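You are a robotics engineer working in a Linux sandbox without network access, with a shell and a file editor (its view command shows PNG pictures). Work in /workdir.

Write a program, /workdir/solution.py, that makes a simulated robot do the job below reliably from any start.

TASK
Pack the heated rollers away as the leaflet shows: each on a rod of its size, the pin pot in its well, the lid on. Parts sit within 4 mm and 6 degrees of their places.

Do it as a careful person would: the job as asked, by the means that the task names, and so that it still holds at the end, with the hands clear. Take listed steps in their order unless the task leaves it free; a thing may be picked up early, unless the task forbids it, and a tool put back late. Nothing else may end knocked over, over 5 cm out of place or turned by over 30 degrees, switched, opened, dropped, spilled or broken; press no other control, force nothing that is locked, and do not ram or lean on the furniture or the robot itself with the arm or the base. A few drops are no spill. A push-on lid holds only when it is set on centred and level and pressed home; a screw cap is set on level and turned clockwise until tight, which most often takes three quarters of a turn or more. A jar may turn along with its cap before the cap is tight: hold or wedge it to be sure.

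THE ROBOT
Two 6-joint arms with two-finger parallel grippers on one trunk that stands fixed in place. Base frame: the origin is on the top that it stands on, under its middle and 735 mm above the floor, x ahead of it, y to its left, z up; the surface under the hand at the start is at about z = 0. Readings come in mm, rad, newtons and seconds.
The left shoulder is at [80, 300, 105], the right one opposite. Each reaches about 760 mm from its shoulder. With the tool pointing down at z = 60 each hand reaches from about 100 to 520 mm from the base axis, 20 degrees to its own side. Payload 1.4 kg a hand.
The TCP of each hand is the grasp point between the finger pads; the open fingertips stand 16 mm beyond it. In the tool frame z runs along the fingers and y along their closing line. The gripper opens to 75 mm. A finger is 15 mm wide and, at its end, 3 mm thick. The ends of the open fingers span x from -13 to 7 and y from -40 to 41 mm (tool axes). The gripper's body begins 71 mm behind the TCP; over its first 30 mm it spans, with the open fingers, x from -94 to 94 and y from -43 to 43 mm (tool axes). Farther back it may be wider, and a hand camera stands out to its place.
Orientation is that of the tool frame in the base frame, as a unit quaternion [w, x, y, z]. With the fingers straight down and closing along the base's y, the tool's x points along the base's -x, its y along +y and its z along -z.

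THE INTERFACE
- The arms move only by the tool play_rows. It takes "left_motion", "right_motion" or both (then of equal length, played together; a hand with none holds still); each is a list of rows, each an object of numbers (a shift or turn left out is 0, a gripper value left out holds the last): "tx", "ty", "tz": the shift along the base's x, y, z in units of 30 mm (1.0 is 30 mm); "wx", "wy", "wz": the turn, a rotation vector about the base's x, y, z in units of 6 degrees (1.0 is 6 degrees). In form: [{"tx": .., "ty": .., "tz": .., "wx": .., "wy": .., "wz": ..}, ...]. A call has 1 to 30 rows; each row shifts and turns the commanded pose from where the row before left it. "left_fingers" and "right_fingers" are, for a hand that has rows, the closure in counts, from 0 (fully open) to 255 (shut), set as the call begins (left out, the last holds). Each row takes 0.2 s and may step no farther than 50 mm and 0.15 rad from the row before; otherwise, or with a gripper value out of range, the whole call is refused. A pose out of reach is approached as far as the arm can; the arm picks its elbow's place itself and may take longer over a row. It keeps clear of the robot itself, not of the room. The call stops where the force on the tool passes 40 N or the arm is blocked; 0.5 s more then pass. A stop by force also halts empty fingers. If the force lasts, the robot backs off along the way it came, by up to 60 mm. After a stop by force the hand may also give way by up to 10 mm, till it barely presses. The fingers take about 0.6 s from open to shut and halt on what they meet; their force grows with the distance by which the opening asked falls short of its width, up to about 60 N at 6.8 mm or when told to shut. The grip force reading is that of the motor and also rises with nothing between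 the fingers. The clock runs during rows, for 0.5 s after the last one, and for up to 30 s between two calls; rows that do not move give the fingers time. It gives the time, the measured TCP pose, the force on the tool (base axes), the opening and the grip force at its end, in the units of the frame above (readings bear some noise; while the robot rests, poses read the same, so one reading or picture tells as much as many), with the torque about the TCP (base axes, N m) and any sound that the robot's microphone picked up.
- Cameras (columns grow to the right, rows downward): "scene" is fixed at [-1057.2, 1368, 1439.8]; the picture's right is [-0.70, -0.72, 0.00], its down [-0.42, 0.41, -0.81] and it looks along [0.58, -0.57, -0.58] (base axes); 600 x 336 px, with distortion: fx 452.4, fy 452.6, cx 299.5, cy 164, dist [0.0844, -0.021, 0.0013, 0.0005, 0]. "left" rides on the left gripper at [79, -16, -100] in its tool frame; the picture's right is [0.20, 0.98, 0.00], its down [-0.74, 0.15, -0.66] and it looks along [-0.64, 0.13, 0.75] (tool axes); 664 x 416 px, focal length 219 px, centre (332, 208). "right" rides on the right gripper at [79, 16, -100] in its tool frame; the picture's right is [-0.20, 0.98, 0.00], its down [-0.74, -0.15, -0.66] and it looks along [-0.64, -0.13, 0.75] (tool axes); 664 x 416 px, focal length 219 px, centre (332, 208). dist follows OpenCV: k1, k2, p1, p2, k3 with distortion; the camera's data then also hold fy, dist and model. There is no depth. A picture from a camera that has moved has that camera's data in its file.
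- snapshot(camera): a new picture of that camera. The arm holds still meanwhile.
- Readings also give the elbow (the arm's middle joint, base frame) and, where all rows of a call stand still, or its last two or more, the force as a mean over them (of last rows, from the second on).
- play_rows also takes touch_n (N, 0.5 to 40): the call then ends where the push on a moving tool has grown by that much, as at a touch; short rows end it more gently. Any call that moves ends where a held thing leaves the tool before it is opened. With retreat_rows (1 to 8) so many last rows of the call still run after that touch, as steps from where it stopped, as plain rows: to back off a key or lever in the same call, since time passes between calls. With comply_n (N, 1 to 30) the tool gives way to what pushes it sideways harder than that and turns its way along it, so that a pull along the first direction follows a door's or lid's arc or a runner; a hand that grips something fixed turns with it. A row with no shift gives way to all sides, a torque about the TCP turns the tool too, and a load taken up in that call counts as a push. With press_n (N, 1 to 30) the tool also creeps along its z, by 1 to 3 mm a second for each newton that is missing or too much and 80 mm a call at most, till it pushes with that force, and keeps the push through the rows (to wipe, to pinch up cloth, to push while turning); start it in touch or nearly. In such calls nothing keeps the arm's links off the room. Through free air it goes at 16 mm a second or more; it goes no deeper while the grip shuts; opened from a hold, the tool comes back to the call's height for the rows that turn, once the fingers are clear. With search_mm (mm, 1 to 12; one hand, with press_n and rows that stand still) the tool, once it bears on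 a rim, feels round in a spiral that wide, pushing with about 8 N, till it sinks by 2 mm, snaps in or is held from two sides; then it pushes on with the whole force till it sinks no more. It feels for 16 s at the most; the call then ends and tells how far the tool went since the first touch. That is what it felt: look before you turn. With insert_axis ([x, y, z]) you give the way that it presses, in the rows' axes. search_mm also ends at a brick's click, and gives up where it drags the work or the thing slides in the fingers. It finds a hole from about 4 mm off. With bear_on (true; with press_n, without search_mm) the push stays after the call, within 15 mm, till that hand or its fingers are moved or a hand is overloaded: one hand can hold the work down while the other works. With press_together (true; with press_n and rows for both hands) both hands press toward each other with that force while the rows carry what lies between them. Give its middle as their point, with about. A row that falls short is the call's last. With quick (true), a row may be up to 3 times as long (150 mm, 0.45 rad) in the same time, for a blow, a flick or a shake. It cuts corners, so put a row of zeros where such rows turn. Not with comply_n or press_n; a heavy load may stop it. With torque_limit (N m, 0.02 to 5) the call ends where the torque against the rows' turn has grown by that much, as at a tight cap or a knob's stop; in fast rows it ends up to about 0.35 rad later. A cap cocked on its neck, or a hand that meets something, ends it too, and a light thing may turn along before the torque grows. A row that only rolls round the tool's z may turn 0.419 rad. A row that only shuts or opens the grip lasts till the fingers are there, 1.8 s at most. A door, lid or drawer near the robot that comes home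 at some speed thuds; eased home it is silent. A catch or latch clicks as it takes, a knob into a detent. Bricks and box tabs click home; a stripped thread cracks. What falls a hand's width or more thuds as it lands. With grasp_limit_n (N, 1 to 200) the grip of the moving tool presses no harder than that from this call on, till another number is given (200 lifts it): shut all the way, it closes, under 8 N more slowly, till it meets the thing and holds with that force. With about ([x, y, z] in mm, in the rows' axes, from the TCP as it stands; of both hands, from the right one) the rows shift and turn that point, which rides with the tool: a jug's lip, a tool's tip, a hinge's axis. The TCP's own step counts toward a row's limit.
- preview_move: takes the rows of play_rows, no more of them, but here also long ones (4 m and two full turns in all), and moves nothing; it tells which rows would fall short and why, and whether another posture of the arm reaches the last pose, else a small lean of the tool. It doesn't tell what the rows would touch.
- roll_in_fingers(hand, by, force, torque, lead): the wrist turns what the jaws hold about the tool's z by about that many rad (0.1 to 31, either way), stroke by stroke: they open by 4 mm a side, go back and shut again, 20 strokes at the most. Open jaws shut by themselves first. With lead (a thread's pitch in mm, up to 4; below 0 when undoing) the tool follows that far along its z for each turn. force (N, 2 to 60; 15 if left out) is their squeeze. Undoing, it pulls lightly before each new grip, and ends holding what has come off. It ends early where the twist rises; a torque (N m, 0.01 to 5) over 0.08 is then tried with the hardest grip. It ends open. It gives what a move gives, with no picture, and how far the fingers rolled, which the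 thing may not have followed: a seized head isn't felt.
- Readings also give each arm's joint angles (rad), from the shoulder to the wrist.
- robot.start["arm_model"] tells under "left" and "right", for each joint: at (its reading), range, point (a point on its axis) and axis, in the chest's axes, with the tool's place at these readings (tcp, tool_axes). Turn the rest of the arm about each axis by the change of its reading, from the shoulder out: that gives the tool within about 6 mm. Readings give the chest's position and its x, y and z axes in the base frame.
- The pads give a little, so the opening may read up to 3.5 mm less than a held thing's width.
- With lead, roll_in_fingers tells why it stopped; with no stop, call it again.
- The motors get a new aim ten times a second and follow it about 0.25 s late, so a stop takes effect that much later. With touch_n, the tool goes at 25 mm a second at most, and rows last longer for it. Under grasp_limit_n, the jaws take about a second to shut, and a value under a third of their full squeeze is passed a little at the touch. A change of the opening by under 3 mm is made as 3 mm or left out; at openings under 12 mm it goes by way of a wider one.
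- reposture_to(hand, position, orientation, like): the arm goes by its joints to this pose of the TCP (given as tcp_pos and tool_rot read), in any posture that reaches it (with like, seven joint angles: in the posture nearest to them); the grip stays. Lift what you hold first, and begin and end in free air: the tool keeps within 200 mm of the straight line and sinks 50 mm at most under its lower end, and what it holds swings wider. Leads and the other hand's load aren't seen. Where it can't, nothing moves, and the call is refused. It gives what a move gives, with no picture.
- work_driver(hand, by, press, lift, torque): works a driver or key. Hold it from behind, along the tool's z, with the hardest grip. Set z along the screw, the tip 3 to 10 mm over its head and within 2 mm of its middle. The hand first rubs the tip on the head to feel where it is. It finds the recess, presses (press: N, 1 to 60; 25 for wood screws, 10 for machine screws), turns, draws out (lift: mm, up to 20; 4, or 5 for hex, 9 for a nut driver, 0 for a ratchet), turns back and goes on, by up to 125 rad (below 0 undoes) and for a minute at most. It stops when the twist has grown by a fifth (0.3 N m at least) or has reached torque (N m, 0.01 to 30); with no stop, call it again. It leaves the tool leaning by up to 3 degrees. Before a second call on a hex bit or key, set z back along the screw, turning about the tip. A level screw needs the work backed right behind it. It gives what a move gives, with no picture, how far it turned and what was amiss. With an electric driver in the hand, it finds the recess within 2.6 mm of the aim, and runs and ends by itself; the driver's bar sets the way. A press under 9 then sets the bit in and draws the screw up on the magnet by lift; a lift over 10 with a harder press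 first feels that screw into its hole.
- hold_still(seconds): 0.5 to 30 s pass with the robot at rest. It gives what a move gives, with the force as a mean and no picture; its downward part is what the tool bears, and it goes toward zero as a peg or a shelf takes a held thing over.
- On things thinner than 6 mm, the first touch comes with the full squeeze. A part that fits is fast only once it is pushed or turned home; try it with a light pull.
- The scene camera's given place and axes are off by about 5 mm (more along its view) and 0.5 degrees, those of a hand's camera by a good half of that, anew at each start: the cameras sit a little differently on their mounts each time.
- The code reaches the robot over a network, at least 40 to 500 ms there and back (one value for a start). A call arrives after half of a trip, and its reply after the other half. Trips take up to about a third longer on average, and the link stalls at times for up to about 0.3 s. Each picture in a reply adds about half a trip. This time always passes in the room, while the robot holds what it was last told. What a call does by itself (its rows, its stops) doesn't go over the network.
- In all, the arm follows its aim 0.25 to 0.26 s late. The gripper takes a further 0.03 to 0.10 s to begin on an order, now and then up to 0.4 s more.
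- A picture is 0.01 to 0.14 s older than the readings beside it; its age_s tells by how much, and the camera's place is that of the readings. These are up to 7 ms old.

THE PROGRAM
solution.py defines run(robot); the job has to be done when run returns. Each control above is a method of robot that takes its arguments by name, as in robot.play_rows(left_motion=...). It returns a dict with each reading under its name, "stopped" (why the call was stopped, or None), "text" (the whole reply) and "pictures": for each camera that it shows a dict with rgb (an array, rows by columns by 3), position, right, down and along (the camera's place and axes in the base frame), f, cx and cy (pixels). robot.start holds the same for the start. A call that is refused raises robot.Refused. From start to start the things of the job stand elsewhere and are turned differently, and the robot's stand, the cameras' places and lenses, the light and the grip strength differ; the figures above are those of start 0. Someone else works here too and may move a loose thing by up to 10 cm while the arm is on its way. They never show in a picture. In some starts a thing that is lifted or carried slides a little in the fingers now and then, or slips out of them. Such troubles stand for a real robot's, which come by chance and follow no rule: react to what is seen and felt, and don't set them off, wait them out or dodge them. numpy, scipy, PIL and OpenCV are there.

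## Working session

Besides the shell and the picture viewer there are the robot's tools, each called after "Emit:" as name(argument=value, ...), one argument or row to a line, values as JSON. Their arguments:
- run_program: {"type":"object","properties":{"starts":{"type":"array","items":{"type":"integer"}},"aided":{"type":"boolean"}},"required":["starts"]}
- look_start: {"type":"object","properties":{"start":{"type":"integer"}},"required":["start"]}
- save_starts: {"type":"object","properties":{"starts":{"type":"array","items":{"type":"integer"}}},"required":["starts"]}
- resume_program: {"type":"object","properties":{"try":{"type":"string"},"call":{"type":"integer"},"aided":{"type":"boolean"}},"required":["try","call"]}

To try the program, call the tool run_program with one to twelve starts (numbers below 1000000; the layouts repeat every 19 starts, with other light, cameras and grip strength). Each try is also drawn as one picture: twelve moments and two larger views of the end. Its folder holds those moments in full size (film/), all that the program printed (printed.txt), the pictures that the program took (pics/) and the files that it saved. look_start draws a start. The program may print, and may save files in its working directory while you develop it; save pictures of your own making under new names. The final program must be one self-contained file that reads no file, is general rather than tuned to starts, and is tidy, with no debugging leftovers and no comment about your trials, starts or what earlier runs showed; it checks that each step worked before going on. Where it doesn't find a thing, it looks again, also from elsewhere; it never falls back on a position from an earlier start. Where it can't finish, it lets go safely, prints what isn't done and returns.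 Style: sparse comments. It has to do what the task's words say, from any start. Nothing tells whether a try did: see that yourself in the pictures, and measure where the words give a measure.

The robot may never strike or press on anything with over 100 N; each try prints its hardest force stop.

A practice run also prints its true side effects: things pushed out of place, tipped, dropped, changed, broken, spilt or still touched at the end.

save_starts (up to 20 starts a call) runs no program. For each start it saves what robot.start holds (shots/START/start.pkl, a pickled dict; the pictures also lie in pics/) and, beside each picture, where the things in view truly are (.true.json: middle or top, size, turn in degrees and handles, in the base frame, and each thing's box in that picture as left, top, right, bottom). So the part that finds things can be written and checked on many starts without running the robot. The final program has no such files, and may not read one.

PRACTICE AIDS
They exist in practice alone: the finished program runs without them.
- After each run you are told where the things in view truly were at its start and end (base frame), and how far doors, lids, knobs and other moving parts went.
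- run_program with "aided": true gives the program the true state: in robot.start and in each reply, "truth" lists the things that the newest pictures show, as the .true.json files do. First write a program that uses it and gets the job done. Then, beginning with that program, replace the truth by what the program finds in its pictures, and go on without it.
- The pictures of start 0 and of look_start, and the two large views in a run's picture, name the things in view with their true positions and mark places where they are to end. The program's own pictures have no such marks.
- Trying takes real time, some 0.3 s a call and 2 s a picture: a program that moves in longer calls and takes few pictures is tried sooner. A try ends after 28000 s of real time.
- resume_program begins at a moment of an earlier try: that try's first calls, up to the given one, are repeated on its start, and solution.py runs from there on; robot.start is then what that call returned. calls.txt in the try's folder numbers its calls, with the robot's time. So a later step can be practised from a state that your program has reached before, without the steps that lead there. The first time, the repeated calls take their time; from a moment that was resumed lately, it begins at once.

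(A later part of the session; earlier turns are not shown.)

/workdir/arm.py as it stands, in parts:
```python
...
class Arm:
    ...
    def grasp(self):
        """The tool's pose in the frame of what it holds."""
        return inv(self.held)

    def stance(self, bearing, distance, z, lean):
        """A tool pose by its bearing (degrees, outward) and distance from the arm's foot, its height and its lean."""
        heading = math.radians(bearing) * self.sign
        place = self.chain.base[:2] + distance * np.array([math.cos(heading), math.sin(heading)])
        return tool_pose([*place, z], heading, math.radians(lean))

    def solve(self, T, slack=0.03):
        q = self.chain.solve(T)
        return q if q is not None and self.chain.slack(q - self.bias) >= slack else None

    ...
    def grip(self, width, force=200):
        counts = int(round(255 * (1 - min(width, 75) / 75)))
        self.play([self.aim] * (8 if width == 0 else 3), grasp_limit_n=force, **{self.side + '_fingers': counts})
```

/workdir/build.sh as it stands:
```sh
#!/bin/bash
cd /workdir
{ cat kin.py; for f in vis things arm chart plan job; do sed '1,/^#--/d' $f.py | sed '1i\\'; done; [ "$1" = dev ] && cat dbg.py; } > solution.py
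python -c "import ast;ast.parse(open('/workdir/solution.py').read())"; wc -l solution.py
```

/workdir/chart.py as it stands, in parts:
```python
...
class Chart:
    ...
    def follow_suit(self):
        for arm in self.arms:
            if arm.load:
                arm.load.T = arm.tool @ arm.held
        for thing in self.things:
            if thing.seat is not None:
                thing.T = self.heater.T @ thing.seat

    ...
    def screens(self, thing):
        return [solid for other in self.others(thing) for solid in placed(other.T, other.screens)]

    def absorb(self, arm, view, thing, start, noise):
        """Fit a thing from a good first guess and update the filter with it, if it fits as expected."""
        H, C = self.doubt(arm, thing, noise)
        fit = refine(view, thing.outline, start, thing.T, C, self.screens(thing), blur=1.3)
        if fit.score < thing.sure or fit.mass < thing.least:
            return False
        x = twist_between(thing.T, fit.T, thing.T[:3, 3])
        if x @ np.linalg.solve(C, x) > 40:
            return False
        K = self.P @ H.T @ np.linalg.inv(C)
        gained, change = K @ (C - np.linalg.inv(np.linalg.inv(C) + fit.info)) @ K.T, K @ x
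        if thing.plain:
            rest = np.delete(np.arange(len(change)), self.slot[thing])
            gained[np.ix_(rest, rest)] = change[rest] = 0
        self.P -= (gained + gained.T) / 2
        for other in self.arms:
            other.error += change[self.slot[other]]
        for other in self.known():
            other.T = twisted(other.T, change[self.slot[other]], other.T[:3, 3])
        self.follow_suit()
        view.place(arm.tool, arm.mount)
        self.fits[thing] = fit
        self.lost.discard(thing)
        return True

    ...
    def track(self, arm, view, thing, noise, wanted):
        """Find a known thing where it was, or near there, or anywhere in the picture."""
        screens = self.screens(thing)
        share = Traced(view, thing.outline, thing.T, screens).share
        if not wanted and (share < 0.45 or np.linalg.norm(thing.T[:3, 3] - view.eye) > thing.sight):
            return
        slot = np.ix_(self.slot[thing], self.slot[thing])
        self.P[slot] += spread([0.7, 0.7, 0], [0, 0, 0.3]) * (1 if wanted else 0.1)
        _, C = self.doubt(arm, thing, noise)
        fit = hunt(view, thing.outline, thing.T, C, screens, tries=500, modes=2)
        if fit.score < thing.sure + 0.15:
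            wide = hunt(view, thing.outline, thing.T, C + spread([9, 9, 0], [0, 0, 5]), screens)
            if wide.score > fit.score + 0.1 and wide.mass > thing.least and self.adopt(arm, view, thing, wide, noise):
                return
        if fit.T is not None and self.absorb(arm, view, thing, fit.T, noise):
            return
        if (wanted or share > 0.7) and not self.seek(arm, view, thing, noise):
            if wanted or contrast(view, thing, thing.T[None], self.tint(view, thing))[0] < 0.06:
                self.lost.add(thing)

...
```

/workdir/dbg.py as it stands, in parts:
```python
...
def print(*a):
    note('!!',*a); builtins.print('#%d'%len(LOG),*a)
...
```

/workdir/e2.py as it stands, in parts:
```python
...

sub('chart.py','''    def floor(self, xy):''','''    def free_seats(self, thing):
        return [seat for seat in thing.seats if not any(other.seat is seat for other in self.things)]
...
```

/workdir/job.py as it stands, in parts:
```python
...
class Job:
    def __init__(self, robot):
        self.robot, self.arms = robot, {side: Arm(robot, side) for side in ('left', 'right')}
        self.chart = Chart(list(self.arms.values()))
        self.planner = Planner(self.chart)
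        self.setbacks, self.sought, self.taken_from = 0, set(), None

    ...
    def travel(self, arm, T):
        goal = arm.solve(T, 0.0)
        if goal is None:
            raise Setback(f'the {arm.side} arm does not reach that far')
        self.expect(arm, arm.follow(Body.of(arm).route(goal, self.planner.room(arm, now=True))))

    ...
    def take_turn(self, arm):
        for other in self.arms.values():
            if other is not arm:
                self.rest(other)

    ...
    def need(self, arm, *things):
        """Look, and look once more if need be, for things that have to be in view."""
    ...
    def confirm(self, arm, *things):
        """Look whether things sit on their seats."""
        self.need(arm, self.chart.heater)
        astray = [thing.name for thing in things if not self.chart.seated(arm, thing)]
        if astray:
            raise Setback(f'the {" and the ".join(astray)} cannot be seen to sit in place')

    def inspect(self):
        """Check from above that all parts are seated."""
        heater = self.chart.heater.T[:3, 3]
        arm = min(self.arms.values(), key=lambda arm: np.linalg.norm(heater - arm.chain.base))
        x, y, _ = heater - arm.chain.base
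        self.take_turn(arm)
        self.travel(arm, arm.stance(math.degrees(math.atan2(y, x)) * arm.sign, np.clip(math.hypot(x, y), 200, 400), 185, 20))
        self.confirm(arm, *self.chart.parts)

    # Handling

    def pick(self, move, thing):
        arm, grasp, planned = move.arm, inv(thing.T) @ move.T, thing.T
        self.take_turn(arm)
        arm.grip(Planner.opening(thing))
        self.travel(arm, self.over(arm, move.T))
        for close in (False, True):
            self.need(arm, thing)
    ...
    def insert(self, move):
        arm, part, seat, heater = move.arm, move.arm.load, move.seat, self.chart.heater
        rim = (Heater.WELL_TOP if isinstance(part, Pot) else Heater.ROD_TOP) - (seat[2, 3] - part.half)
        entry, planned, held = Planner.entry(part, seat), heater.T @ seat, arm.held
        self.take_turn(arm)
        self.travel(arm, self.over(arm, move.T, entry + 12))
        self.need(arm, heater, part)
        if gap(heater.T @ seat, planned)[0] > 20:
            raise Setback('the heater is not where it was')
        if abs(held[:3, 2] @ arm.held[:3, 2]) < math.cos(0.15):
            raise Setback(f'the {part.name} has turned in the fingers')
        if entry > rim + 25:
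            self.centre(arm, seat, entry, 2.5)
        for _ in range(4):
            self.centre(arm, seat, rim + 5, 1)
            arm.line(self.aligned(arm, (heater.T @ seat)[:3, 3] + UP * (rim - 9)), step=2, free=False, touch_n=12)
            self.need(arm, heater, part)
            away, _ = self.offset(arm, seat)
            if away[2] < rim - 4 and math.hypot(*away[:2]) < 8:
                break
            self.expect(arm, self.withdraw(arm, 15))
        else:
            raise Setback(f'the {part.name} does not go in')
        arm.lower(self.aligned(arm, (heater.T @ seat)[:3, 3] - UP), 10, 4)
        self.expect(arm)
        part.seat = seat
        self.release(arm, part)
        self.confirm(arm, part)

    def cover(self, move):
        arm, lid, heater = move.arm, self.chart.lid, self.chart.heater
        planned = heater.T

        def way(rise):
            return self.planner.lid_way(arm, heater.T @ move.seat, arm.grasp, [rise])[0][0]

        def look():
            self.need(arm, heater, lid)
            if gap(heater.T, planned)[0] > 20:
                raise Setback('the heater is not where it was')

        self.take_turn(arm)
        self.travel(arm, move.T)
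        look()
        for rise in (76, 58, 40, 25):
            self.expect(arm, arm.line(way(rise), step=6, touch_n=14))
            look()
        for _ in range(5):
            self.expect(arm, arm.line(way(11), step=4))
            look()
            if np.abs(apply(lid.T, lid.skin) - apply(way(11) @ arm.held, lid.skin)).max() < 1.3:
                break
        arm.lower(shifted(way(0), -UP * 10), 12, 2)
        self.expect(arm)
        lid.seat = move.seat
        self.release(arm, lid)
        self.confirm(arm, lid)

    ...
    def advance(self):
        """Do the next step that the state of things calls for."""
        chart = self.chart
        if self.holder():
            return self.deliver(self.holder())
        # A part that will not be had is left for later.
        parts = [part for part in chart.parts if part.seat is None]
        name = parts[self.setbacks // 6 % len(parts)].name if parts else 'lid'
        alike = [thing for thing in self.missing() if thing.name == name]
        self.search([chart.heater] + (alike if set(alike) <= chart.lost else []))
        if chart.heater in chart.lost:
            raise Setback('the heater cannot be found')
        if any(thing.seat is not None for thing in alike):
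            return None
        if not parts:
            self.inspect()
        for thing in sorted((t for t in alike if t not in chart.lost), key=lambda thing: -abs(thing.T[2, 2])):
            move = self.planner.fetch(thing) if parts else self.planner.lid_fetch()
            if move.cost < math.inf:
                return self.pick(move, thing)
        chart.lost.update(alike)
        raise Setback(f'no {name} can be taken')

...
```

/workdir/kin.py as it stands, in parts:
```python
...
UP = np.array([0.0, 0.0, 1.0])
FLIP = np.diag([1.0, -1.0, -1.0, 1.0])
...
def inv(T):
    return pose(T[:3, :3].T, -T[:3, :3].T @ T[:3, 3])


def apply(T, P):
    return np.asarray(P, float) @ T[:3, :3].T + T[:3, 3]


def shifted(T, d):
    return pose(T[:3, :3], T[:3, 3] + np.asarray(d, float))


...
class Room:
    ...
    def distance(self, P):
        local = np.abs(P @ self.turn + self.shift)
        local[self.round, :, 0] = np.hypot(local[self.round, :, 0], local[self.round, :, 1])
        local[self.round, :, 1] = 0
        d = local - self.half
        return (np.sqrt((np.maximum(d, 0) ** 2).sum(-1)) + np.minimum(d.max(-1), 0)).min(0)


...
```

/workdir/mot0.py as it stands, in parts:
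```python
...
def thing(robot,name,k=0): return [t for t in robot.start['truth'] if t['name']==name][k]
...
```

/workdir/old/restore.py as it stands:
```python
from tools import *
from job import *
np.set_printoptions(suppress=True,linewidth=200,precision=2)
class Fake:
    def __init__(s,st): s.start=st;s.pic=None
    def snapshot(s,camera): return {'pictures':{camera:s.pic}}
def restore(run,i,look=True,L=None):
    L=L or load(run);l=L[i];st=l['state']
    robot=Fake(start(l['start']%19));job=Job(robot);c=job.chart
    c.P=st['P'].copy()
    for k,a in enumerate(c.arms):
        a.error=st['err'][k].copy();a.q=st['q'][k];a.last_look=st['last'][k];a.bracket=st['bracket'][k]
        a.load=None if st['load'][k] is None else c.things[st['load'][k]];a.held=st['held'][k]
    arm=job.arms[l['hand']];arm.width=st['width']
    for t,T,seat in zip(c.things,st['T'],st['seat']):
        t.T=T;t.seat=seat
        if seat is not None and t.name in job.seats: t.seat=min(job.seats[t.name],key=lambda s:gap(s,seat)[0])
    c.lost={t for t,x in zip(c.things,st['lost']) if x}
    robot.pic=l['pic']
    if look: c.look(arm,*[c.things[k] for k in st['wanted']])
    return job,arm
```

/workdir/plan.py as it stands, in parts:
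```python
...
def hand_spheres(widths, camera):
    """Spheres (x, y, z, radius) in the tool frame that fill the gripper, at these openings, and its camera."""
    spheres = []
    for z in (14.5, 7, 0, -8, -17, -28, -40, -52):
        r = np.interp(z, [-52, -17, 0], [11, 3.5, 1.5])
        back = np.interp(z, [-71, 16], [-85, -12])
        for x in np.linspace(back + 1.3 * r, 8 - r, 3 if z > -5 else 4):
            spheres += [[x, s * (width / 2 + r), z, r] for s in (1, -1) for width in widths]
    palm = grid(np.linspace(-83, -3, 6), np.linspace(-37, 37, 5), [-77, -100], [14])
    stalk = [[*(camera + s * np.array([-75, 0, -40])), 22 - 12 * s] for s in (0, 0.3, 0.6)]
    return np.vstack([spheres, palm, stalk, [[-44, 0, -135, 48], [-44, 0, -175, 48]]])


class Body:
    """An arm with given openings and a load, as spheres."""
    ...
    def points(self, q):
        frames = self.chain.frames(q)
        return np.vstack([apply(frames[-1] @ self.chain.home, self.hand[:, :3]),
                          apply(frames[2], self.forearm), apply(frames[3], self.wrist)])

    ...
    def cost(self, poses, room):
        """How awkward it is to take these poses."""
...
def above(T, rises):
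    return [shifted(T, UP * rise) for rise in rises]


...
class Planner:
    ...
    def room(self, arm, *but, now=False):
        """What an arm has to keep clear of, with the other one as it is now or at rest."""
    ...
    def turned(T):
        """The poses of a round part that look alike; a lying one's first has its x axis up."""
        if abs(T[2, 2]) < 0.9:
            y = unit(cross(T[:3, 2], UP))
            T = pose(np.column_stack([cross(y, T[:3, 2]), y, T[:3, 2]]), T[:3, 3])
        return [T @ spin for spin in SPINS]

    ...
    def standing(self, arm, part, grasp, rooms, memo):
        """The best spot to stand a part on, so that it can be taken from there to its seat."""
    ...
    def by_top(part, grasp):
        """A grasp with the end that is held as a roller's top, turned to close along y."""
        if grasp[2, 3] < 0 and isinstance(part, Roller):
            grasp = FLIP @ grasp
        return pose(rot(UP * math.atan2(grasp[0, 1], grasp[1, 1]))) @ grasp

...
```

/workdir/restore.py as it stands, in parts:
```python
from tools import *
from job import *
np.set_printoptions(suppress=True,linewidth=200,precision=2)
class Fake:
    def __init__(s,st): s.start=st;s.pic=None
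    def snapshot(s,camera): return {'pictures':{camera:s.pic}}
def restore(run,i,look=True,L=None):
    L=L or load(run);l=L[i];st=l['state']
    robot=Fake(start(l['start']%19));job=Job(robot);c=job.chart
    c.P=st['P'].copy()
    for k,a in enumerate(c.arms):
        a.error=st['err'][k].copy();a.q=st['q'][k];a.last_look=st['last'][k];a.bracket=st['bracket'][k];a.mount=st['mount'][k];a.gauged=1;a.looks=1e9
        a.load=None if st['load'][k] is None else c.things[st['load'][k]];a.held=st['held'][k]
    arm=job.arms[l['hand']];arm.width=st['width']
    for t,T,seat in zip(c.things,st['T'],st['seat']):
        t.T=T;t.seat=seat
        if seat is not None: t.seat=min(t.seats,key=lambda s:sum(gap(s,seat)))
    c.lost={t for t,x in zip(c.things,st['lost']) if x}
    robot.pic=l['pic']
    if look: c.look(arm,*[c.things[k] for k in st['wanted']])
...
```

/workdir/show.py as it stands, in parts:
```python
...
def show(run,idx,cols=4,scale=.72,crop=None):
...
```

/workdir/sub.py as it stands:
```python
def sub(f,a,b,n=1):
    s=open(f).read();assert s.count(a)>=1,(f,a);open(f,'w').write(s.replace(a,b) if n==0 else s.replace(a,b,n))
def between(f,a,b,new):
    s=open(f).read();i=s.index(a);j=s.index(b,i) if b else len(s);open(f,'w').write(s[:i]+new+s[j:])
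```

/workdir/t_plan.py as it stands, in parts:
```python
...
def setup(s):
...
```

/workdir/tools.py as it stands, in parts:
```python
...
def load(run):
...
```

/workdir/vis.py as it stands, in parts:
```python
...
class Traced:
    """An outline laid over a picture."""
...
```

```bash
cd /workdir && cat > e_.py <<'E'
from t_plan import *
for s in (9,14,3,0,6):
    arms,ch,pl=setup(s)
    part=[p for p in ch.parts if p.name=='large roller' and abs(p.T[2,2])<.5][0]
    st=[p for p in ch.parts if p.name=='large roller' and abs(p.T[2,2])>.5][0];st.seat=st.seats[0];ch.follow_suit()
    print(s,[(p.name[:3],apply(inv(pl.turned(part.T)[0]),p.T[:3,3]).round()) for p in ch.parts if p is not part and p.seat is None])
    a=arms[1];room=pl.room(a,part)
    for lean in (57,62,67,72,-47):
      for e,end in enumerate((part.T,part.T@FLIP)):
        g=pl.grasp(part,lean);b=Body(a,[53,38])
        for like in pl.turned(end):
            tool=like@g
            if tool[2,2]<-.65 and abs(tool[2,1])<.1:
                q=a.solve(tool,.06)
                if q is None: continue
                P=b.points(q);d=room.distance(P)-b.radii
                rooms={x:pl.room(x,part) for x in arms}
                gg=pl.by_top(part,inv(part.T)@tool)
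                print('  ',lean,e,'clear %.1f'%d.min(),P[d.argmin()].round(),b.hand[d.argmin()] if d.argmin()<len(b.hand) else 'arm','cost %.1f'%b.cost(above(tool,pl.RISES),room),'then %.1f'%pl.standing(a,part,gg,rooms,{}).cost)
E
python e_.py
```

```text
9 [('med', array([ 13., 125., -39.])), ('med', array([ 13.,  82., 109.])), ('sma', array([ 13., 144.,  27.])), ('sma', array([ -5.,  10., 108.])), ('pin', array([ 9., 73., 13.]))]
   57 0 clear 2.4 [ 258. -182.   46.] [-83.  -18.5 -77.   14. ] cost 3.5 then 5.9
   57 1 clear -0.0 [ 269. -370.   18.] [-28.96 -28.94  -8.     2.44] cost 7.2 then 5.9
   62 0 clear 3.4 [ 300. -283.    9.] [-11.31 -28.    14.5    1.5 ] cost 3.0 then 6.8
   62 1 clear 2.2 [ 269. -370.   20.] [-28.96 -28.94  -8.     2.44] cost 3.7 then 6.8
   67 0 clear 3.7 [ 300. -282.    9.] [-11.31 -28.    14.5    1.5 ] cost 3.0 then inf
   67 1 clear 3.7 [ 315. -329.    9.] [-11.31  28.    14.5    1.5 ] cost 2.8 then inf
   72 0 clear 4.2 [ 300. -281.   10.] [-11.31 -28.    14.5    1.5 ] cost 2.9 then inf
   72 1 clear 4.2 [ 316. -330.   10.] [-11.31  28.    14.5    1.5 ] cost 2.6 then inf
   -47 0 clear 0.1 [ 247. -165.   46.] [  81.63   13.76 -102.51   22.  ] cost 7.0 then 6.0
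14 [('med', array([ 13., 125., -40.])), ('med', array([ 13.,  83., 108.])), ('sma', array([ 13., 145.,  25.])), ('sma', array([ -5.,  11., 108.])), ('pin', array([ 9., 72., 13.]))]
   57 0 clear 2.5 [ 259. -187.   46.] [-83.  -18.5 -77.   14. ] cost 3.4 then 5.2
   57 1 clear 0.6 [ 264. -376.   18.] [-28.96 -28.94  -8.     2.44] cost 5.6 then 5.2
   62 0 clear 3.4 [ 245. -305.    9.] [-11.31  28.    14.5    1.5 ] cost 3.0 then 5.8
   62 1 clear 2.6 [ 264. -376.   20.] [-28.96 -28.94  -8.     2.44] cost 3.5 then 5.8
   67 0 clear 3.7 [ 244. -304.    9.] [-11.31  28.    14.5    1.5 ] cost 3.0 then 8.8
   67 1 clear 3.7 [ 258. -352.    9.] [-11.31 -28.    14.5    1.5 ] cost 2.8 then 8.8
   72 0 clear 4.2 [ 244. -303.   10.] [-11.31  28.    14.5    1.5 ] cost 2.9 then inf
   72 1 clear 4.2 [ 258. -353.   10.] [-11.31 -28.    14.5    1.5 ] cost 2.6 then inf
   -47 0 clear -1.3 [ 253. -176.   48.] [ 75.39  15.45 -99.49  22.  ] cost inf then 5.9
3 [('med', array([ 13., 125., -39.])), ('med', array([ 13.,  83., 109.])), ('sma', array([ 13., 145.,  27.])), ('sma', array([ -5.,  11., 108.])), ('pin', array([ 9., 72., 13.]))]
   57 0 clear 2.5 [217. -84.  46.] [-83.  -18.5 -77.   14. ] cost 3.5 then 5.6
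   57 1 clear -0.2 [ 208. -273.   18.] [-28.96 -28.94  -8.     2.44] cost 7.4 then 5.6
   62 0 clear 3.4 [ 194. -201.    9.] [-11.31  28.    14.5    1.5 ] cost 3.0 then 6.5
   62 1 clear 2.1 [ 208. -273.   20.] [-28.96 -28.94  -8.     2.44] cost 3.7 then 6.5
   67 0 clear 3.7 [ 193. -200.    9.] [-11.31  28.    14.5    1.5 ] cost 2.8 then 11.1
   67 1 clear 3.7 [ 204. -248.    9.] [-11.31 -28.    14.5    1.5 ] cost 2.9 then 11.1
   72 0 clear 4.2 [ 193. -199.   10.] [-11.31  28.    14.5    1.5 ] cost 2.6 then inf
   72 1 clear 4.2 [ 204. -249.   10.] [-11.31 -28.    14.5    1.5 ] cost 2.8 then inf
   -47 1 clear 6.4 [ 202. -241.   12.] [ 6.5 28.  14.5  1.5] cost 4.7 then 6.3
0 [('med', array([ 13., 125., -39.])), ('med', array([ 13.,  82., 109.])), ('sma', array([ 13., 145.,  27.])), ('sma', array([ -5.,  10., 108.])), ('pin', array([ 9., 72., 14.]))]
   57 0 clear 2.4 [258. -88.  46.] [-83.  -18.5 -77.   14. ] cost 3.5 then 5.3
   57 1 clear -0.2 [ 246. -276.   18.] [-28.96 -28.94  -8.     2.44] cost 7.4 then 5.3
   62 0 clear 3.4 [ 233. -204.    9.] [-11.31  28.    14.5    1.5 ] cost 3.0 then 6.1
   62 1 clear 2.1 [ 246. -277.   20.] [-28.96 -28.94  -8.     2.44] cost 3.6 then 6.1
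   67 0 clear 3.7 [ 233. -203.    9.] [-11.31  28.    14.5    1.5 ] cost 2.8 then 12.5
   67 1 clear 3.7 [ 242. -252.    9.] [-11.31 -28.    14.5    1.5 ] cost 2.9 then 12.5
   72 0 clear 4.2 [ 233. -202.   10.] [-11.31  28.    14.5    1.5 ] cost 2.6 then inf
   72 1 clear 4.2 [ 242. -253.   10.] [-11.31 -28.    14.5    1.5 ] cost 2.7 then inf
   -47 1 clear 6.5 [ 241. -244.   12.] [ 6.5 28.  14.5  1.5] cost 4.2 then 6.1
6 [('med', array([ 13., 125., -40.])), ('med', array([ 13.,  83., 109.])), ('sma', array([ 13., 146.,  26.])), ('sma', array([ -5.,  12., 108.])), ('pin', array([ 9., 73., 12.]))]
   57 0 clear 2.5 [ 268. -181.   46.] [-83.  -18.5 -77.   14. ] cost 3.4 then 5.3
   57 1 clear -0.2 [ 256. -369.   18.] [-28.96 -28.94  -8.     2.44] cost 7.6 then 5.3
   62 0 clear 3.4 [ 243. -297.    9.] [-11.31  28.    14.5    1.5 ] cost 3.0 then 6.0
   62 1 clear 2.1 [ 256. -370.   20.] [-28.96 -28.94  -8.     2.44] cost 3.7 then 6.0
   67 0 clear 3.7 [ 243. -296.    9.] [-11.31  28.    14.5    1.5 ] cost 2.9 then 11.8
   67 1 clear 3.7 [ 252. -345.    9.] [-11.31 -28.    14.5    1.5 ] cost 2.8 then 11.8
   72 0 clear 4.2 [ 243. -295.   10.] [-11.31  28.    14.5    1.5 ] cost 2.8 then inf
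   72 1 clear 4.2 [ 252. -346.   10.] [-11.31 -28.    14.5    1.5 ] cost 2.6 then inf
   -47 0 clear -4.1 [ 264. -170.   46.] [ 76.47  17.12 -96.98  22.  ] cost inf then 5.8
```

```bash
cd /workdir && python rep.py 015 014 | cut -c1-500; sed -n '/^#14 /,/^#19 /p' runs/015_start9/log.txt | cut -c1-200; sed -n '/^#16 /,/^#21 /p' runs/015_start14/log.txt | cut -c1-200
```

```text
runs/015_start10 looks 102 maxF 10 touch ['lower<cover', 'lower<lay_off'] [('withdraw<pick', 'stopped in row 5 (left hand): the held thing left the tool; the commanded po')]
    moved: | heater lid #13..14 [ 52. -29.   0.] | small #57..62 [22. 10. 18.] | heater lid #86..87 [3. 0. 0.]
runs/015_start11 looks 100 maxF 7 touch ['lower<cover', 'lower<lay_off'] []
runs/015_start12 looks 110 maxF 7 touch ['lower<insert', 'lower<lay_off'] []
runs/015_start13 looks 91 maxF 7 touch ['lower<cover', 'lower<lay_off'] []
runs/015_start14 looks 221 maxF 9 touch ['lower<insert', 'lower<lay_off'] []
    moved: | small #17..18 [-3.  0.  0.] | small #19..20 [-4. -1.  0.]
runs/015_start9 looks 107 maxF 8 touch ['lower<lay_off'] [('reach<pick', 'the right forearm leant on something, up to 16 N'), ('reach<pick', 'the right forearm leant on something, up to 19 N'), ('reach<pick', 'the right forearm leant on something, up to 20 N'), ('grip<pick', 'the right forearm leant on something, up to 20 N'), ('withdraw<pick', 'the right forearm leant on something, up to 20 N')]
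    moved: | small #17..18 [-12.   0.   0.] | large #17..22 [ 8. 11. 12.]
runs/014_start7 looks 108 maxF 8 touch ['lower<cover', 'lower<lay_off'] []
    moved: | small #15..16 [-10.   2.   0.]
#14 pick r  lar 0.81/90 [ 287.9 -311.7   23. ] tru[ 281. -314.   23.] 
    r reach<pick 2 err [ 1.1 -1.5  1. ] F [ 0.2 -0.1  1.2] w 53.3 0.0 t 75.6
    r reach<pick 2 err [ 2.   1.  -0.3] F [0.1 0.1 0.5] w 53.3 0.1 t 76.6
#15 pick r  lar 0.80/89 [ 287.5 -311.3   22.9] tru[ 281. -314.   23.] 
    r reach<pick 9 err [ 0.3 -0.5  1.5] F [-0.8 -0.5  0.4] w 53.3 0.0 t 80.1
    r grip<pick 8 err [ 0.7 -0.3  2. ] F [1.3 1.  5.2] w 46.1 26.3 t 87.1
    r grip<release 3 err [ 0.4 -0.6  1.8] F [0.3 0.6 1.1] w 56.2 0.0 t 88.5
    r withdraw<release 7 err [ 1.8 -0.2 -0.3] F [ 0.  -0.4 -0.5] w 56.2 0.0 t 90.6
!! Setback: the fingers missed the large roller.
    r withdraw 7 err [ 1.6 -0.5 -0.1] F [-0.6  0.5 -2.1] w 56.2 0.2 t 92.6
    r grip<pick 3 err [ 1.2 -0.8  0.7] F [1.  2.  1.2] w 53.3 0.1 t 95.2
    r travel<pick 3 err [-0.3 -0.1  0.6] F [-0.3 -0.9  1.1] w 53.3 0.1 t 96.5
#16 pick r  lar 0.80/89 [ 287.3 -311.    22.8] tru[ 281. -314.   23.] 
    r reach<pick 2 err [ 1.8 -0.8  3.1] F [-0.3 -0.4  1.5] w 53.3 0.1 t 98.2
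#17 pick r  lar 0.82/91 [ 287.4 -311.3   22.8] tru[ 281. -314.   23.] 
    r reach<pick 7 err [-1.5  0.5 -0.5] F [0.1 0.4 0.8] w 53.3 0.0 t 101.0
    r reach<pick 2 err [ 0.1  1.1 -1.8] F [-1.9 -1.3  0.7] w 53.3 0.1 t 102.0
    r grip<pick 8 err [4.3 0.8 3.3] F [-0.3 -0.6  6.8] w 36.4 26.7 t 108.2
    r withdraw<pick 5 err [-0.3  1.9 -2.7] F [ 0.4  0.5 -2.6] w 36.4 27.3 t 109.9
#18 pick r  lar 0.80/65 [ 291.  -310.    63.1] tru[ 285. -314.   62.] inhand [10.5  0.  19.6] [-54.9  -0.4] 
    r travel<set_down 32 err [-1.6 -0.8 -2.5] F [ 1.1 -1.5  1. ] w 36.4 27.0 t 119.1
#19 set_down r  lar 0.74/60 [ 287.8 -297.6   75.3] tru[ 281. -302.   74.] inhand [10.2 -0.1 20.5] [-56.4  -0.7] 
#16 pick r  lar 0.72/80 [ 295.6 -321.8   23.1] tru[ 278. -320.   22.] 
    r reach<pick 2 err [-2.7  1.1 -0.2] F [0.4 0.5 1.1] w 53.1 0.1 t 73.0
#17 pick r  lar 0.73/78 [ 295.1 -321.    23. ] tru[ 278. -320.   22.] 
    r reach<pick 7 err [-0.5 -1.6  1.1] F [-1.3  0.1  2.9] w 53.1 0.1 t 75.9
    r reach<pick 2 err [-0.5  1.5 -2.5] F [ 1.   1.3 -0.3] w 53.1 0.1 t 77.0
    r reach<pick 2 err [-1.1 -2.1  1.3] F [ 0.6 -1.2  1.6] w 53.1 0.1 t 78.1
    r grip<pick 8 err [-1.3 -2.3  1.3] F [-1.6 -0.5  2.3] w 47.0 20.5 t 85.1
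    r grip<release 3 err [-1.3 -2.1  0.8] F [ 1.   0.8 -0.4] w 57.0 0.0 t 86.5
    r withdraw<release 7 err [ 0.8 -0.7 -0.8] F [-1.1 -0.1 -1. ] w 57.0 0.1 t 88.5
!! Setback: the fingers missed the large roller.
    r withdraw 7 err [-0.2 -0.6 -1.3] F [-0.1 -0.5 -1.9] w 57.0 0.1 t 90.5
    r grip<pick 3 err [-0.1 -0.8 -1.2] F [-0.7 -0.6 -1.2] w 53.1 0.1 t 93.0
    r travel<pick 3 err [-4.  -0.4  0.6] F [ 0.1 -0.1  1. ] w 53.1 0.0 t 94.2
#18 pick r  lar 0.72/80 [ 295.2 -321.1   23. ] tru[ 278. -320.   23.] 
    r reach<pick 2 err [-2.7  0.1  1.2] F [0.3 0.2 0.2] w 53.1 0.0 t 95.9
#19 pick r  lar 0.73/80 [ 295.3 -320.9   23. ] tru[ 278. -320.   23.] 
    r reach<pick 7 err [-0.4  1.2  0.5] F [-0.7  0.4  3.7] w 53.1 0.2 t 98.6
    r reach<pick 2 err [-0.2 -0.6  1.5] F [ 0.9  2.4 -0.7] w 53.1 0.0 t 99.6
    r reach<pick 2 err [ 1.4  2.  -1.6] F [ 1.1  2.  -0.8] w 53.1 0.1 t 100.6
    r grip<pick 8 err [ 0.5  0.6 -0. ] F [0.4 0.3 2.9] w 36.2 21.9 t 103.9
    r withdraw<pick 5 err [-0.4  1.4 -4.4] F [ 0.2 -0.1 -2.1] w 36.2 22.6 t 105.5
#20 pick r  lar 0.74/59 [ 293.3 -320.9   60.9] tru[ 276. -321.   59.] inhand [11.6 -0.2 16.4] [56.7  0. ] 
    r travel<set_down 31 err [-3.9  0.4  0.3] F [ 0.4 -0.5  1.1] w 36.2 22.8 t 114.6
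#21 set_down r  lar 0.73/59 [306.9 -77.8  68.6] tru[290. -80.  67.] inhand [11.4 -0.2 17.2] [58.2  0.5] 
```

```bash
cd /workdir && cat > e_.py <<'E'
from restore import *
import glob
for run in sorted(glob.glob('runs/01[345]*')):
    L=load(run)
    for i,l in enumerate(L[:-1]):
        w=l['state']['wanted']
        if l['tag']=='pick' and w and w[0] in(1,2) and abs(l['state']['T'][w[0]][2,2])<.3 and not any(x is not None for x in l['state']['load']) and L[i-1]['tag']=='pick' and L[i-1]['state']['wanted']==w:
            job,arm=restore(run,i,L=L);c=job.chart;part=c.things[w[0]]
            small=[p for p in c.parts if p.name=='small roller' and p.T is not None and abs(p.T[2,2])<.3]
            if not small: continue
            small=small[0]
            T=shifted(arm.tool,-UP*30)
            loc=apply(inv(T),apply(small.T,[[0,0,31],[0,0,-31]]))
            tr=lambda k:[np.array(t['centre']) for t in L[k]['truth'] if t['name']=='small hair roller' and t['tilt']>45]
            nxt=[tr(k) for k in range(i+1,i+12) if tr(k)]
            print(run[5:],i,'lean %.0f'%np.degrees(np.arccos(-T[2,2])),'small ends in tool',loc.round().tolist(),'moved',nxt[0][0]-tr(i)[0] if nxt and tr(i) else None,'held' if any(x is not None for x in L[i+1]['state']['load']) else 'MISS')
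E
python e_.py
```

```text
013_start7 16 lean 33 small ends in tool [[-56.0, 1.0, -24.0], [-104.0, -22.0, -55.0]] moved [-7. -1.  0.] held
014_start7 15 lean 33 small ends in tool [[-55.0, 2.0, -23.0], [-103.0, -21.0, -54.0]] moved [-10.   2.   0.] held
015_start10 15 lean 33 small ends in tool [[78.0, -1.0, 63.0], [126.0, 22.0, 94.0]] moved [0. 0. 0.] held
015_start11 15 lean 33 small ends in tool [[126.0, 21.0, 96.0], [78.0, -2.0, 64.0]] moved [0. 0. 0.] held
015_start12 15 lean 33 small ends in tool [[79.0, -1.0, 64.0], [127.0, 23.0, 95.0]] moved [0. 0. 0.] held
015_start13 13 lean 33 small ends in tool [[127.0, 21.0, 95.0], [79.0, -2.0, 64.0]] moved [0. 0. 0.] held
015_start14 17 lean 33 small ends in tool [[-104.0, -24.0, -55.0], [-55.0, -1.0, -24.0]] moved [-3.  0.  0.] MISS
015_start14 18 lean 33 small ends in tool [[-113.0, -21.0, -42.0], [-64.0, 1.0, -10.0]] moved [0. 0. 0.] MISS
015_start14 19 lean 33 small ends in tool [[-105.0, -19.0, -54.0], [-56.0, 2.0, -23.0]] moved [-4. -1.  0.] held
015_start9 15 lean 33 small ends in tool [[-104.0, -24.0, -55.0], [-56.0, -1.0, -23.0]] moved [-1. -1.  0.] MISS
015_start9 16 lean 33 small ends in tool [[-112.0, -21.0, -42.0], [-63.0, 1.0, -11.0]] moved [0. 0. 0.] MISS
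015_start9 17 lean 33 small ends in tool [[-104.0, -20.0, -53.0], [-55.0, 1.0, -22.0]] moved [-12.   0.   0.] held
```

```bash
cd /workdir && cat > e_.py <<'E'
from sub import *
between('plan.py',"    spheres = []\n    for z in (14.5","    palm = grid","""    finger = []
    for z in (14.5, 7, 0, -8, -17, -26, -35, -44, -53, -62):
        r, back = np.interp(z, [-52, -17, 0], [11, 3.5, 1.5]), np.interp(z, [-71, -8, 16], [-99, -31, -12])
        finger += [[x, r, z, r] for x in np.linspace(back + 1.3 * r, 8 - r, 3)] + [[back + 1, 2, z, 1]] * (z < -10)
    spheres = [(np.array(finger) + [0, width / 2, 0, 0]) * [1, s, 1, 1] for s in (1, -1) for width in widths]
""")
sub('plan.py',"np.vstack([spheres, palm, stalk, [[-44, 0, -135, 48], [-44, 0, -175, 48]]])","np.vstack(spheres + [palm, stalk, [[-44, 0, -135, 48], [-44, 0, -175, 48]]])")
between('job.py',"    def inspect(self):","    # Handling",'''    def inspect(self):
        """Check from above that the parts are still on their seats."""
        chart = self.chart
        arm = min(self.arms.values(), key=lambda arm: np.linalg.norm(chart.heater.T[:3, 3] - arm.chain.base))
        x, y, _ = chart.heater.T[:3, 3] - arm.chain.base
        stances = [arm.stance(math.degrees(math.atan2(y, x)) * arm.sign, np.clip(math.hypot(x, y) - 2.5 * lean - 35, 170, 400), 185, lean)
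                   for lean in (8, 14, 20, 26)]
        self.inspections += 1
        self.take_turn(arm)
        arm.grip(75)
        self.travel(arm, next((T for T in stances if arm.solve(T) is not None), stances[-1]))
        self.need(arm, chart.heater)
        self.confirm(arm, *[part for part in chart.parts if chart.in_view(part) > 0.5])

''')
sub('job.py',"        if not parts:\n            self.inspect()","        if not parts and self.inspections < 3:\n            self.inspect()")
sub('job.py',"self.setbacks, self.sought, self.taken_from = 0, set(), None","self.setbacks, self.inspections, self.sought, self.taken_from = 0, 0, set(), None")
sub('job.py','''        self.need(arm, self.chart.heater)
        astray =''','''        astray =''')
sub('job.py',"        self.confirm(arm, part)","        self.need(arm, heater)\n        self.confirm(arm, part)")
sub('job.py',"        self.confirm(arm, lid)","        self.need(arm, heater)\n        self.confirm(arm, lid)")
sub('job.py','"""Look whether things sit on their seats."""','"""Check in the last picture that things sit on their seats."""')
sub('chart.py',"    def absorb(",'''    def in_view(self, thing):
        """The share of a thing's outline that the last picture should show."""
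        return Traced(self.view, thing.outline, thing.T, self.screens(thing)).share

    def absorb(''')
sub('chart.py','''        screens = self.screens(thing)
        share = Traced(view, thing.outline, thing.T, screens).share
''','''        screens, share = self.screens(thing), self.in_view(thing)
''')
E
python e_.py && (python t_plan.py 0 1 2 3 4 5 6 7 8 9 > /tmp/p1 2>&1 & python t_plan.py 10 11 12 13 14 15 16 17 18 > /tmp/p2 2>&1; wait; cat /tmp/p1 /tmp/p2)
```

```text
0 lar:l30/2.6 lar:r-28/9.0>(165,100)l22/1.8 med:r30/6.0>(165,50)l22/1.9 med:l22/2.1 sma:r30/3.1 sma:r43/10.6>(165,50)l22/2.1 pin:r22/2.4 lid l5/6.0 27s
1 lar:l30/2.5 lar:r-28/9.8>(190,25)l22/1.9 med:r30/2.5 med:l22/2.1 sma:r22/2.4 sma:r-33/8.8>(290,-125)l22/2.3 pin:r30/2.5 lid l20/2.5 20s
2 lar:l22/2.3 lar:r-28/9.5>(140,50)l22/1.9 med:r37/3.8 med:l22/2.0 sma:r30/2.8 sma:r43/10.0>(290,-75)l22/2.1 pin:l30/2.5 lid l20/2.4 21s
3 lar:r22/2.0 lar:r-28/9.5>(415,100)l22/2.0 med:r22/2.2 med:l22/2.1 sma:r30/2.9 sma:r43/10.9>(290,-100)l22/2.2 pin:l30/2.7 lid l10/4.6 16s
4 lar:r22/2.3 lar:r-28/9.5>(140,-50)l22/2.0 med:r22/2.2 med:l22/2.2 sma:r22/2.2 sma:r43/10.1>(290,-125)r22/2.3 pin:r22/1.9 lid l25/3.1 15s
5 lar:r30/2.5 lar:r-28/9.2>(240,25)l22/1.8 med:r37/3.8 med:l22/2.1 sma:l37/4.3 sma:r43/10.5>(240,25)l22/2.1 pin:l37/3.6 lid l15/4.6 21s
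6 lar:r22/2.2 lar:r-28/9.0>(265,-50)l22/2.0 med:r22/2.2 med:r30/2.8 sma:r22/2.3 sma:r-33/7.7>(265,-50)l22/2.1 pin:r30/2.5 lid l20/3.2 20s
7 lar:r30/2.5 lar:r-28/9.3>(165,-25)l22/1.8 med:r22/2.2 med:r30/2.4 sma:r22/2.2 sma:r-33/8.0>(190,0)l22/2.2 pin:r22/1.9 lid l15/5.6 18s
8 lar:r22/2.1 lar:r-28/9.7>(140,-25)l22/2.1 med:r22/2.2 med:r22/2.3 sma:r22/2.2 sma:r-33/7.9>(290,-225)r22/2.2 pin:r22/1.9 lid l15/5.2 13s
9 lar:r22/1.9 lar:r-28/9.8>(290,-325)r22/2.0 med:r22/2.1 med:r22/2.0 sma:r22/2.1 sma:r-33/7.8>(290,-200)r22/2.1 pin:r22/1.9 lid l20/4.4 13s
10 lar:l22/2.2 lar:r-28/9.3>(240,25)l22/1.8 med:r30/3.0 med:l22/2.0 sma:r30/2.6 sma:l43/10.3>(290,24)l22/2.2 pin:r30/2.5 lid l20/3.0 22s
11 lar:r22/2.0 lar:r-28/9.1>(415,-50)r22/1.9 med:r22/2.0 med:r22/2.0 sma:r22/2.1 sma:r-33/7.9>(340,-75)r22/2.1 pin:r22/2.0 lid l10/4.2 12s
12 lar:r30/2.5 lar:r-28/9.1>(240,-25)l22/2.0 med:r22/2.2 med:l30/2.5 sma:r22/2.2 sma:r-33/8.2>(240,-25)l22/2.1 pin:r22/2.2 lid l25/3.0 19s
13 lar:r22/1.9 lar:r-28/9.6>(165,-100)r22/1.9 med:r22/2.0 med:r22/2.0 sma:r22/2.2 sma:r-33/8.0>(290,-275)r22/2.3 pin:r30/2.7 lid l20/5.2 12s
14 lar:r22/2.0 lar:r-28/8.9>(290,-75)l22/1.9 med:r22/2.1 med:r22/2.2 sma:r22/2.1 sma:r-33/7.7>(265,-75)l22/2.1 pin:r22/2.1 lid l20/3.2 16s
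15 lar:l30/2.6 lar:r-28/8.9>(140,75)l22/1.8 med:r30/3.4 med:l22/2.1 sma:r22/2.5 sma:r43/10.3>(290,-100)l22/2.2 pin:r22/2.0 lid l20/5.5 19s
16 lar:l22/2.1 lar:r-28/9.0>(265,125)l22/1.9 med:l30/3.1 med:l22/1.9 sma:l22/2.6 sma:l43/10.2>(290,125)l22/2.1 pin:l22/2.1 lid l20/4.4 24s
17 lar:r22/2.0 lar:r-28/9.2>(415,25)l22/2.0 med:r22/2.1 med:r22/2.1 sma:r22/2.1 sma:r-33/7.9>(290,-225)r22/2.1 pin:r22/1.9 lid l20/4.7 11s
18 lar:r22/2.1 lar:r-28/8.8>(215,25)l22/2.0 med:r22/2.3 med:l30/2.5 sma:r30/2.8 sma:r-33/8.2>(215,25)l22/2.2 pin:r37/4.5 lid l15/5.3 23s
```

```bash
cd /workdir && ./build.sh dev
```

```text
1911 solution.py
```

Emit:
run_program(
  starts=[22,34,35,36,37,28],
  aided=true,
)

```text
start 22: the program ran to its end; ended at 493 s after 315 calls; force stops 0; side effects: none; picture: runs/016_start22/film.png
truly, at the start (base frame, mm): roller heater middle [276.0, 131.0, 48.0], turned 58.0 degrees; large hair roller middle [358.0, -94.0, 35.0], turned -90.0 degrees; large hair roller middle [226.0, -218.0, 22.0], turned -168.0 degrees; medium hair roller middle [356.0, -230.0, 35.0], turned -90.0 degrees; medium hair roller middle [284.0, -94.0, 35.0], turned -90.0 degrees; small hair roller middle [362.0, -162.0, 35.0], turned -90.0 degrees; small hair roller middle [214.0, -110.0, 17.0], turned -10.0 degrees; hair pin pot middle [294.0, -190.0, 31.0], turned -90.0 degrees; roller heater lid middle [276.0, 436.0, 53.0], turned 63.0 degrees; roller leaflet middle [560.0, 214.0, 133.0], turned -85.0 degrees; roller tray middle [288.0, -160.0, 8.0], turned -90.0 degrees
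truly, at the end (base frame, mm): roller heater middle [276.0, 131.0, 48.0], turned 58.0 degrees; large hair roller middle [258.0, 45.0, 75.0], turned -75.0 degrees; large hair roller middle [206.0, 78.0, 75.0], turned 104.0 degrees; medium hair roller middle [289.0, 93.0, 75.0], turned -46.0 degrees; medium hair roller middle [236.0, 126.0, 75.0], turned -79.0 degrees; small hair roller middle [317.0, 138.0, 75.0], turned -48.0 degrees; small hair roller middle [264.0, 171.0, 75.0], turned 88.0 degrees; hair pin pot middle [320.0, 199.0, 71.0], turned -21.0 degrees; roller heater lid middle [276.0, 131.0, 89.0], turned -122.0 degrees; roller tray middle [288.0, -160.0, 8.0], turned -90.0 degrees; roller leaflet middle [560.0, 214.0, 133.0], turned -85.0 degrees; folded shorts middle [94.0, -745.0, 24.0], turned -89.0 degrees; folded shorts middle [86.0, -748.0, 8.0], turned -91.0 degrees; pink pyjama shorts middle [472.0, -759.0, 34.0], its own corners (two of the hem, then the upper outer ends) [[426.0, -749.0, 1.0], [435.0, -878.0, 1.0], [539.0, -877.0, 6.0], [565.0, -729.0, 2.0]], the middle of its top edge [492.0, -835.0, 1.0], 18% lying open
#108 The rollers and the pin pot are packed and the lid is on.

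start 34: the program ran to its end; ended at 551 s after 352 calls; force stops 0; side effects: none; picture: runs/016_start34/film.png
truly, at the start (base frame, mm): roller heater middle [319.0, 130.0, 48.0], turned -107.0 degrees; large hair roller middle [408.0, -94.0, 35.0], turned -90.0 degrees; large hair roller middle [276.0, -218.0, 22.0], turned -168.0 degrees; medium hair roller middle [406.0, -230.0, 35.0], turned -90.0 degrees; medium hair roller middle [334.0, -94.0, 35.0], turned -90.0 degrees; small hair roller middle [412.0, -162.0, 35.0], turned -90.0 degrees; small hair roller middle [264.0, -110.0, 17.0], turned -10.0 degrees; hair pin pot middle [344.0, -190.0, 31.0], turned -90.0 degrees; roller heater lid middle [331.0, 444.0, 53.0], turned -46.0 degrees; roller tray middle [338.0, -160.0, 8.0], turned -90.0 degrees; roller leaflet middle [611.0, 218.0, 133.0], turned -93.0 degrees
truly, at the end (base frame, mm): roller heater middle [319.0, 130.0, 48.0], turned -107.0 degrees; large hair roller middle [373.0, 199.0, 75.0], turned -53.0 degrees; large hair roller middle [313.0, 218.0, 75.0], turned -120.0 degrees; medium hair roller middle [297.0, 163.0, 75.0], turned -36.0 degrees; medium hair roller middle [356.0, 145.0, 75.0], turned -54.0 degrees; small hair roller middle [282.0, 113.0, 75.0], turned -45.0 degrees; small hair roller middle [341.0, 96.0, 75.0], turned 74.0 degrees; hair pin pot middle [296.0, 53.0, 71.0], turned -62.0 degrees; roller heater lid middle [319.0, 130.0, 89.0], turned -107.0 degrees; roller tray middle [340.0, -161.0, 8.0], turned -90.0 degrees; folded shorts middle [144.0, -745.0, 24.0], turned -89.0 degrees; folded shorts middle [136.0, -748.0, 8.0], turned -91.0 degrees; roller leaflet middle [611.0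, 218.0, 133.0], turned -93.0 degrees
#124 The rollers and the pin pot are packed and the lid is on.

start 35: the program ran to its end; ended at 498 s after 268 calls; force stops 0; side effects: none; picture: runs/016_start35/film.png
truly, at the start (base frame, mm): roller heater middle [359.0, 236.0, 48.0], turned 151.0 degrees; large hair roller middle [398.0, 0.0, 35.0], turned -91.0 degrees; large hair roller middle [264.0, -122.0, 22.0], turned -169.0 degrees; medium hair roller middle [394.0, -136.0, 35.0], turned -91.0 degrees; medium hair roller middle [324.0, 1.0, 35.0], turned -91.0 degrees; small hair roller middle [401.0, -68.0, 35.0], turned -91.0 degrees; small hair roller middle [254.0, -14.0, 17.0], turned -11.0 degrees; hair pin pot middle [333.0, -95.0, 31.0], turned -91.0 degrees; roller heater lid middle [216.0, 554.0, 53.0], turned 139.0 degrees; roller leaflet middle [628.0, 184.0, 133.0], turned -91.0 degrees; roller tray middle [327.0, -65.0, 8.0], turned -91.0 degrees; pink pyjama shorts middle [522.0, -659.0, 34.0], its own corners (two of the hem, then the upper outer ends) [[476.0, -649.0, 1.0], [485.0, -778.0, 1.0], [589.0, -777.0, 6.0], [615.0, -629.0, 2.0]], the middle of its top edge [542.0, -735.0, 1.0], 18% lying open; folded shorts middle [136.0, -648.0, 8.0], turned -91.0 degrees; folded shorts middle [144.0, -645.0, 24.0], turned -89.0 degrees
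truly, at the end (base frame, mm): roller heater middle [359.0, 236.0, 48.0], turned 151.0 degrees; large hair roller middle [415.0, 170.0, 75.0], turned -45.0 degrees; large hair roller middle [445.0, 224.0, 75.0], turned 137.0 degrees; medium hair roller middle [395.0, 251.0, 75.0], turned -56.0 degrees; medium hair roller middle [365.0, 197.0, 75.0], turned -51.0 degrees; small hair roller middle [319.0, 222.0, 75.0], turned -58.0 degrees; small hair roller middle [349.0, 277.0, 75.0], turned 92.0 degrees; hair pin pot middle [287.0, 275.0, 71.0], turned -32.0 degrees; roller heater lid middle [358.0, 236.0, 89.0], turned -29.0 degrees; folded shorts middle [144.0, -645.0, 24.0], turned -89.0 degrees; folded shorts middle [136.0, -648.0, 8.0], turned -91.0 degrees; pink pyjama shorts middle [522.0, -659.0, 34.0], its own corners (two of the hem, then the upper outer ends) [[476.0, -649.0, 1.0], [485.0, -778.0, 1.0], [589.0, -777.0, 6.0], [615.0, -629.0, 2.0]], the middle of its top edge [542.0, -735.0, 1.0], 18% lying open; roller tray middle [327.0, -65.0, 8.0], turned -91.0 degrees
#87 The rollers and the pin pot are packed and the lid is on.

start 36: the program ran to its end; ended at 484 s after 287 calls; force stops 0; side effects: none; picture: runs/016_start36/film.png
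truly, at the start (base frame, mm): roller heater middle [249.0, 24.0, 48.0], turned -65.0 degrees; large hair roller middle [408.0, -194.0, 35.0], turned -90.0 degrees; large hair roller middle [276.0, -318.0, 22.0], turned -168.0 degrees; medium hair roller middle [406.0, -330.0, 35.0], turned -90.0 degrees; medium hair roller middle [334.0, -194.0, 35.0], turned -90.0 degrees; small hair roller middle [412.0, -262.0, 35.0], turned -90.0 degrees; small hair roller middle [264.0, -210.0, 17.0], turned -10.0 degrees; hair pin pot middle [344.0, -290.0, 31.0], turned -90.0 degrees; roller heater lid middle [258.0, 359.0, 53.0], turned 118.0 degrees; roller tray middle [338.0, -260.0, 8.0], turned -90.0 degrees; roller leaflet middle [615.0, 46.0, 133.0], turned -92.0 degrees
truly, at the end (base frame, mm): roller heater middle [249.0, 24.0, 48.0], turned -65.0 degrees; large hair roller middle [186.0, 84.0, 75.0], turned -21.0 degrees; large hair roller middle [241.0, 111.0, 75.0], turned 145.0 degrees; medium hair roller middle [266.0, 60.0, 75.0], turned -43.0 degrees; medium hair roller middle [211.0, 33.0, 75.0], turned -68.0 degrees; small hair roller middle [289.0, 13.0, 75.0], turned -55.0 degrees; small hair roller middle [232.0, -14.0, 75.0], turned 86.0 degrees; hair pin pot middle [283.0, -49.0, 71.0], turned -48.0 degrees; roller heater lid middle [249.0, 24.0, 89.0], turned 116.0 degrees; roller tray middle [338.0, -260.0, 8.0], turned -90.0 degrees
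#84 Setback: the lid has slipped out of the fingers.
#98 The rollers and the pin pot are packed and the lid is on.

start 37: the program ran to its end; ended at 557 s after 317 calls; force stops 0; side effects: none; picture: runs/016_start37/film.png
truly, at the start (base frame, mm): roller heater middle [364.0, 101.0, 48.0], turned 104.0 degrees; large hair roller middle [406.0, -142.0, 35.0], turned -90.0 degrees; large hair roller middle [273.0, -265.0, 22.0], turned -168.0 degrees; medium hair roller middle [403.0, -278.0, 35.0], turned -90.0 degrees; medium hair roller middle [332.0, -141.0, 35.0], turned -90.0 degrees; small hair roller middle [409.0, -210.0, 35.0], turned -90.0 degrees; small hair roller middle [262.0, -157.0, 17.0], turned -10.0 degrees; hair pin pot middle [341.0, -237.0, 31.0], turned -90.0 degrees; roller heater lid middle [325.0, 404.0, 53.0], turned 121.0 degrees; roller tray middle [335.0, -207.0, 8.0], turned -90.0 degrees; roller leaflet middle [595.0, 40.0, 133.0], turned -93.0 degrees
truly, at the end (base frame, mm): roller heater middle [364.0, 101.0, 48.0], turned 104.0 degrees; large hair roller middle [353.0, 15.0, 75.0], turned -57.0 degrees; large hair roller middle [413.0, 29.0, 75.0], turned 152.0 degrees; medium hair roller middle [400.0, 85.0, 75.0], turned -30.0 degrees; medium hair roller middle [340.0, 69.0, 75.0], turned -60.0 degrees; small hair roller middle [327.0, 120.0, 75.0], turned -41.0 degrees; small hair roller middle [388.0, 135.0, 75.0], turned 166.0 degrees; hair pin pot middle [344.0, 181.0, 71.0], turned -16.0 degrees; roller heater lid middle [364.0, 102.0, 89.0], turned 104.0 degrees; roller tray middle [335.0, -207.0, 8.0], turned -90.0 degrees; folded shorts middle [144.0, -795.0, 24.0], turned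 -89.0 degrees; folded shorts middle [136.0, -798.0, 8.0], turned -91.0 degrees
#88 Setback: the lid cannot be seen where expected.
#105 The rollers and the pin pot are packed and the lid is on.

start 28: the program ran to its end; ended at 501 s after 332 calls; force stops 0; side effects: none; picture: runs/016_start28/film.png
truly, at the start (base frame, mm): roller heater middle [252.0, 5.0, 48.0], turned -4.0 degrees; large hair roller middle [399.0, -176.0, 35.0], turned -84.0 degrees; large hair roller middle [281.0, -314.0, 22.0], turned -162.0 degrees; medium hair roller middle [412.0, -312.0, 35.0], turned -84.0 degrees; medium hair roller middle [325.0, -185.0, 35.0], turned -84.0 degrees; small hair roller middle [410.0, -244.0, 35.0], turned -84.0 degrees; small hair roller middle [257.0, -208.0, 17.0], turned -4.0 degrees; hair pin pot middle [346.0, -279.0, 31.0], turned -84.0 degrees; roller heater lid middle [361.0, 382.0, 53.0], turned 74.0 degrees; roller tray middle [337.0, -250.0, 8.0], turned -84.0 degrees; roller leaflet middle [607.0, -95.0, 133.0], turned -94.0 degrees
truly, at the end (base frame, mm): roller heater middle [252.0, 5.0, 48.0], turned -4.0 degrees; large hair roller middle [172.0, 41.0, 75.0], turned 176.0 degrees; medium hair roller middle [228.0, 37.0, 75.0], turned -32.0 degrees; medium hair roller middle [226.0, -25.0, 75.0], turned -59.0 degrees; small hair roller middle [276.0, -28.0, 75.0], turned -33.0 degrees; small hair roller middle [281.0, 34.0, 75.0], turned 71.0 degrees; hair pin pot middle [333.0, -1.0, 71.0], turned -11.0 degrees; roller heater lid middle [251.0, 4.0, 89.0], turned -4.0 degrees; roller tray middle [337.0, -250.0, 8.0], turned -84.0 degrees
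#88 Setback: the pin pot cannot be seen to sit in place.
#115 The rollers and the pin pot are packed and the lid is on.
```

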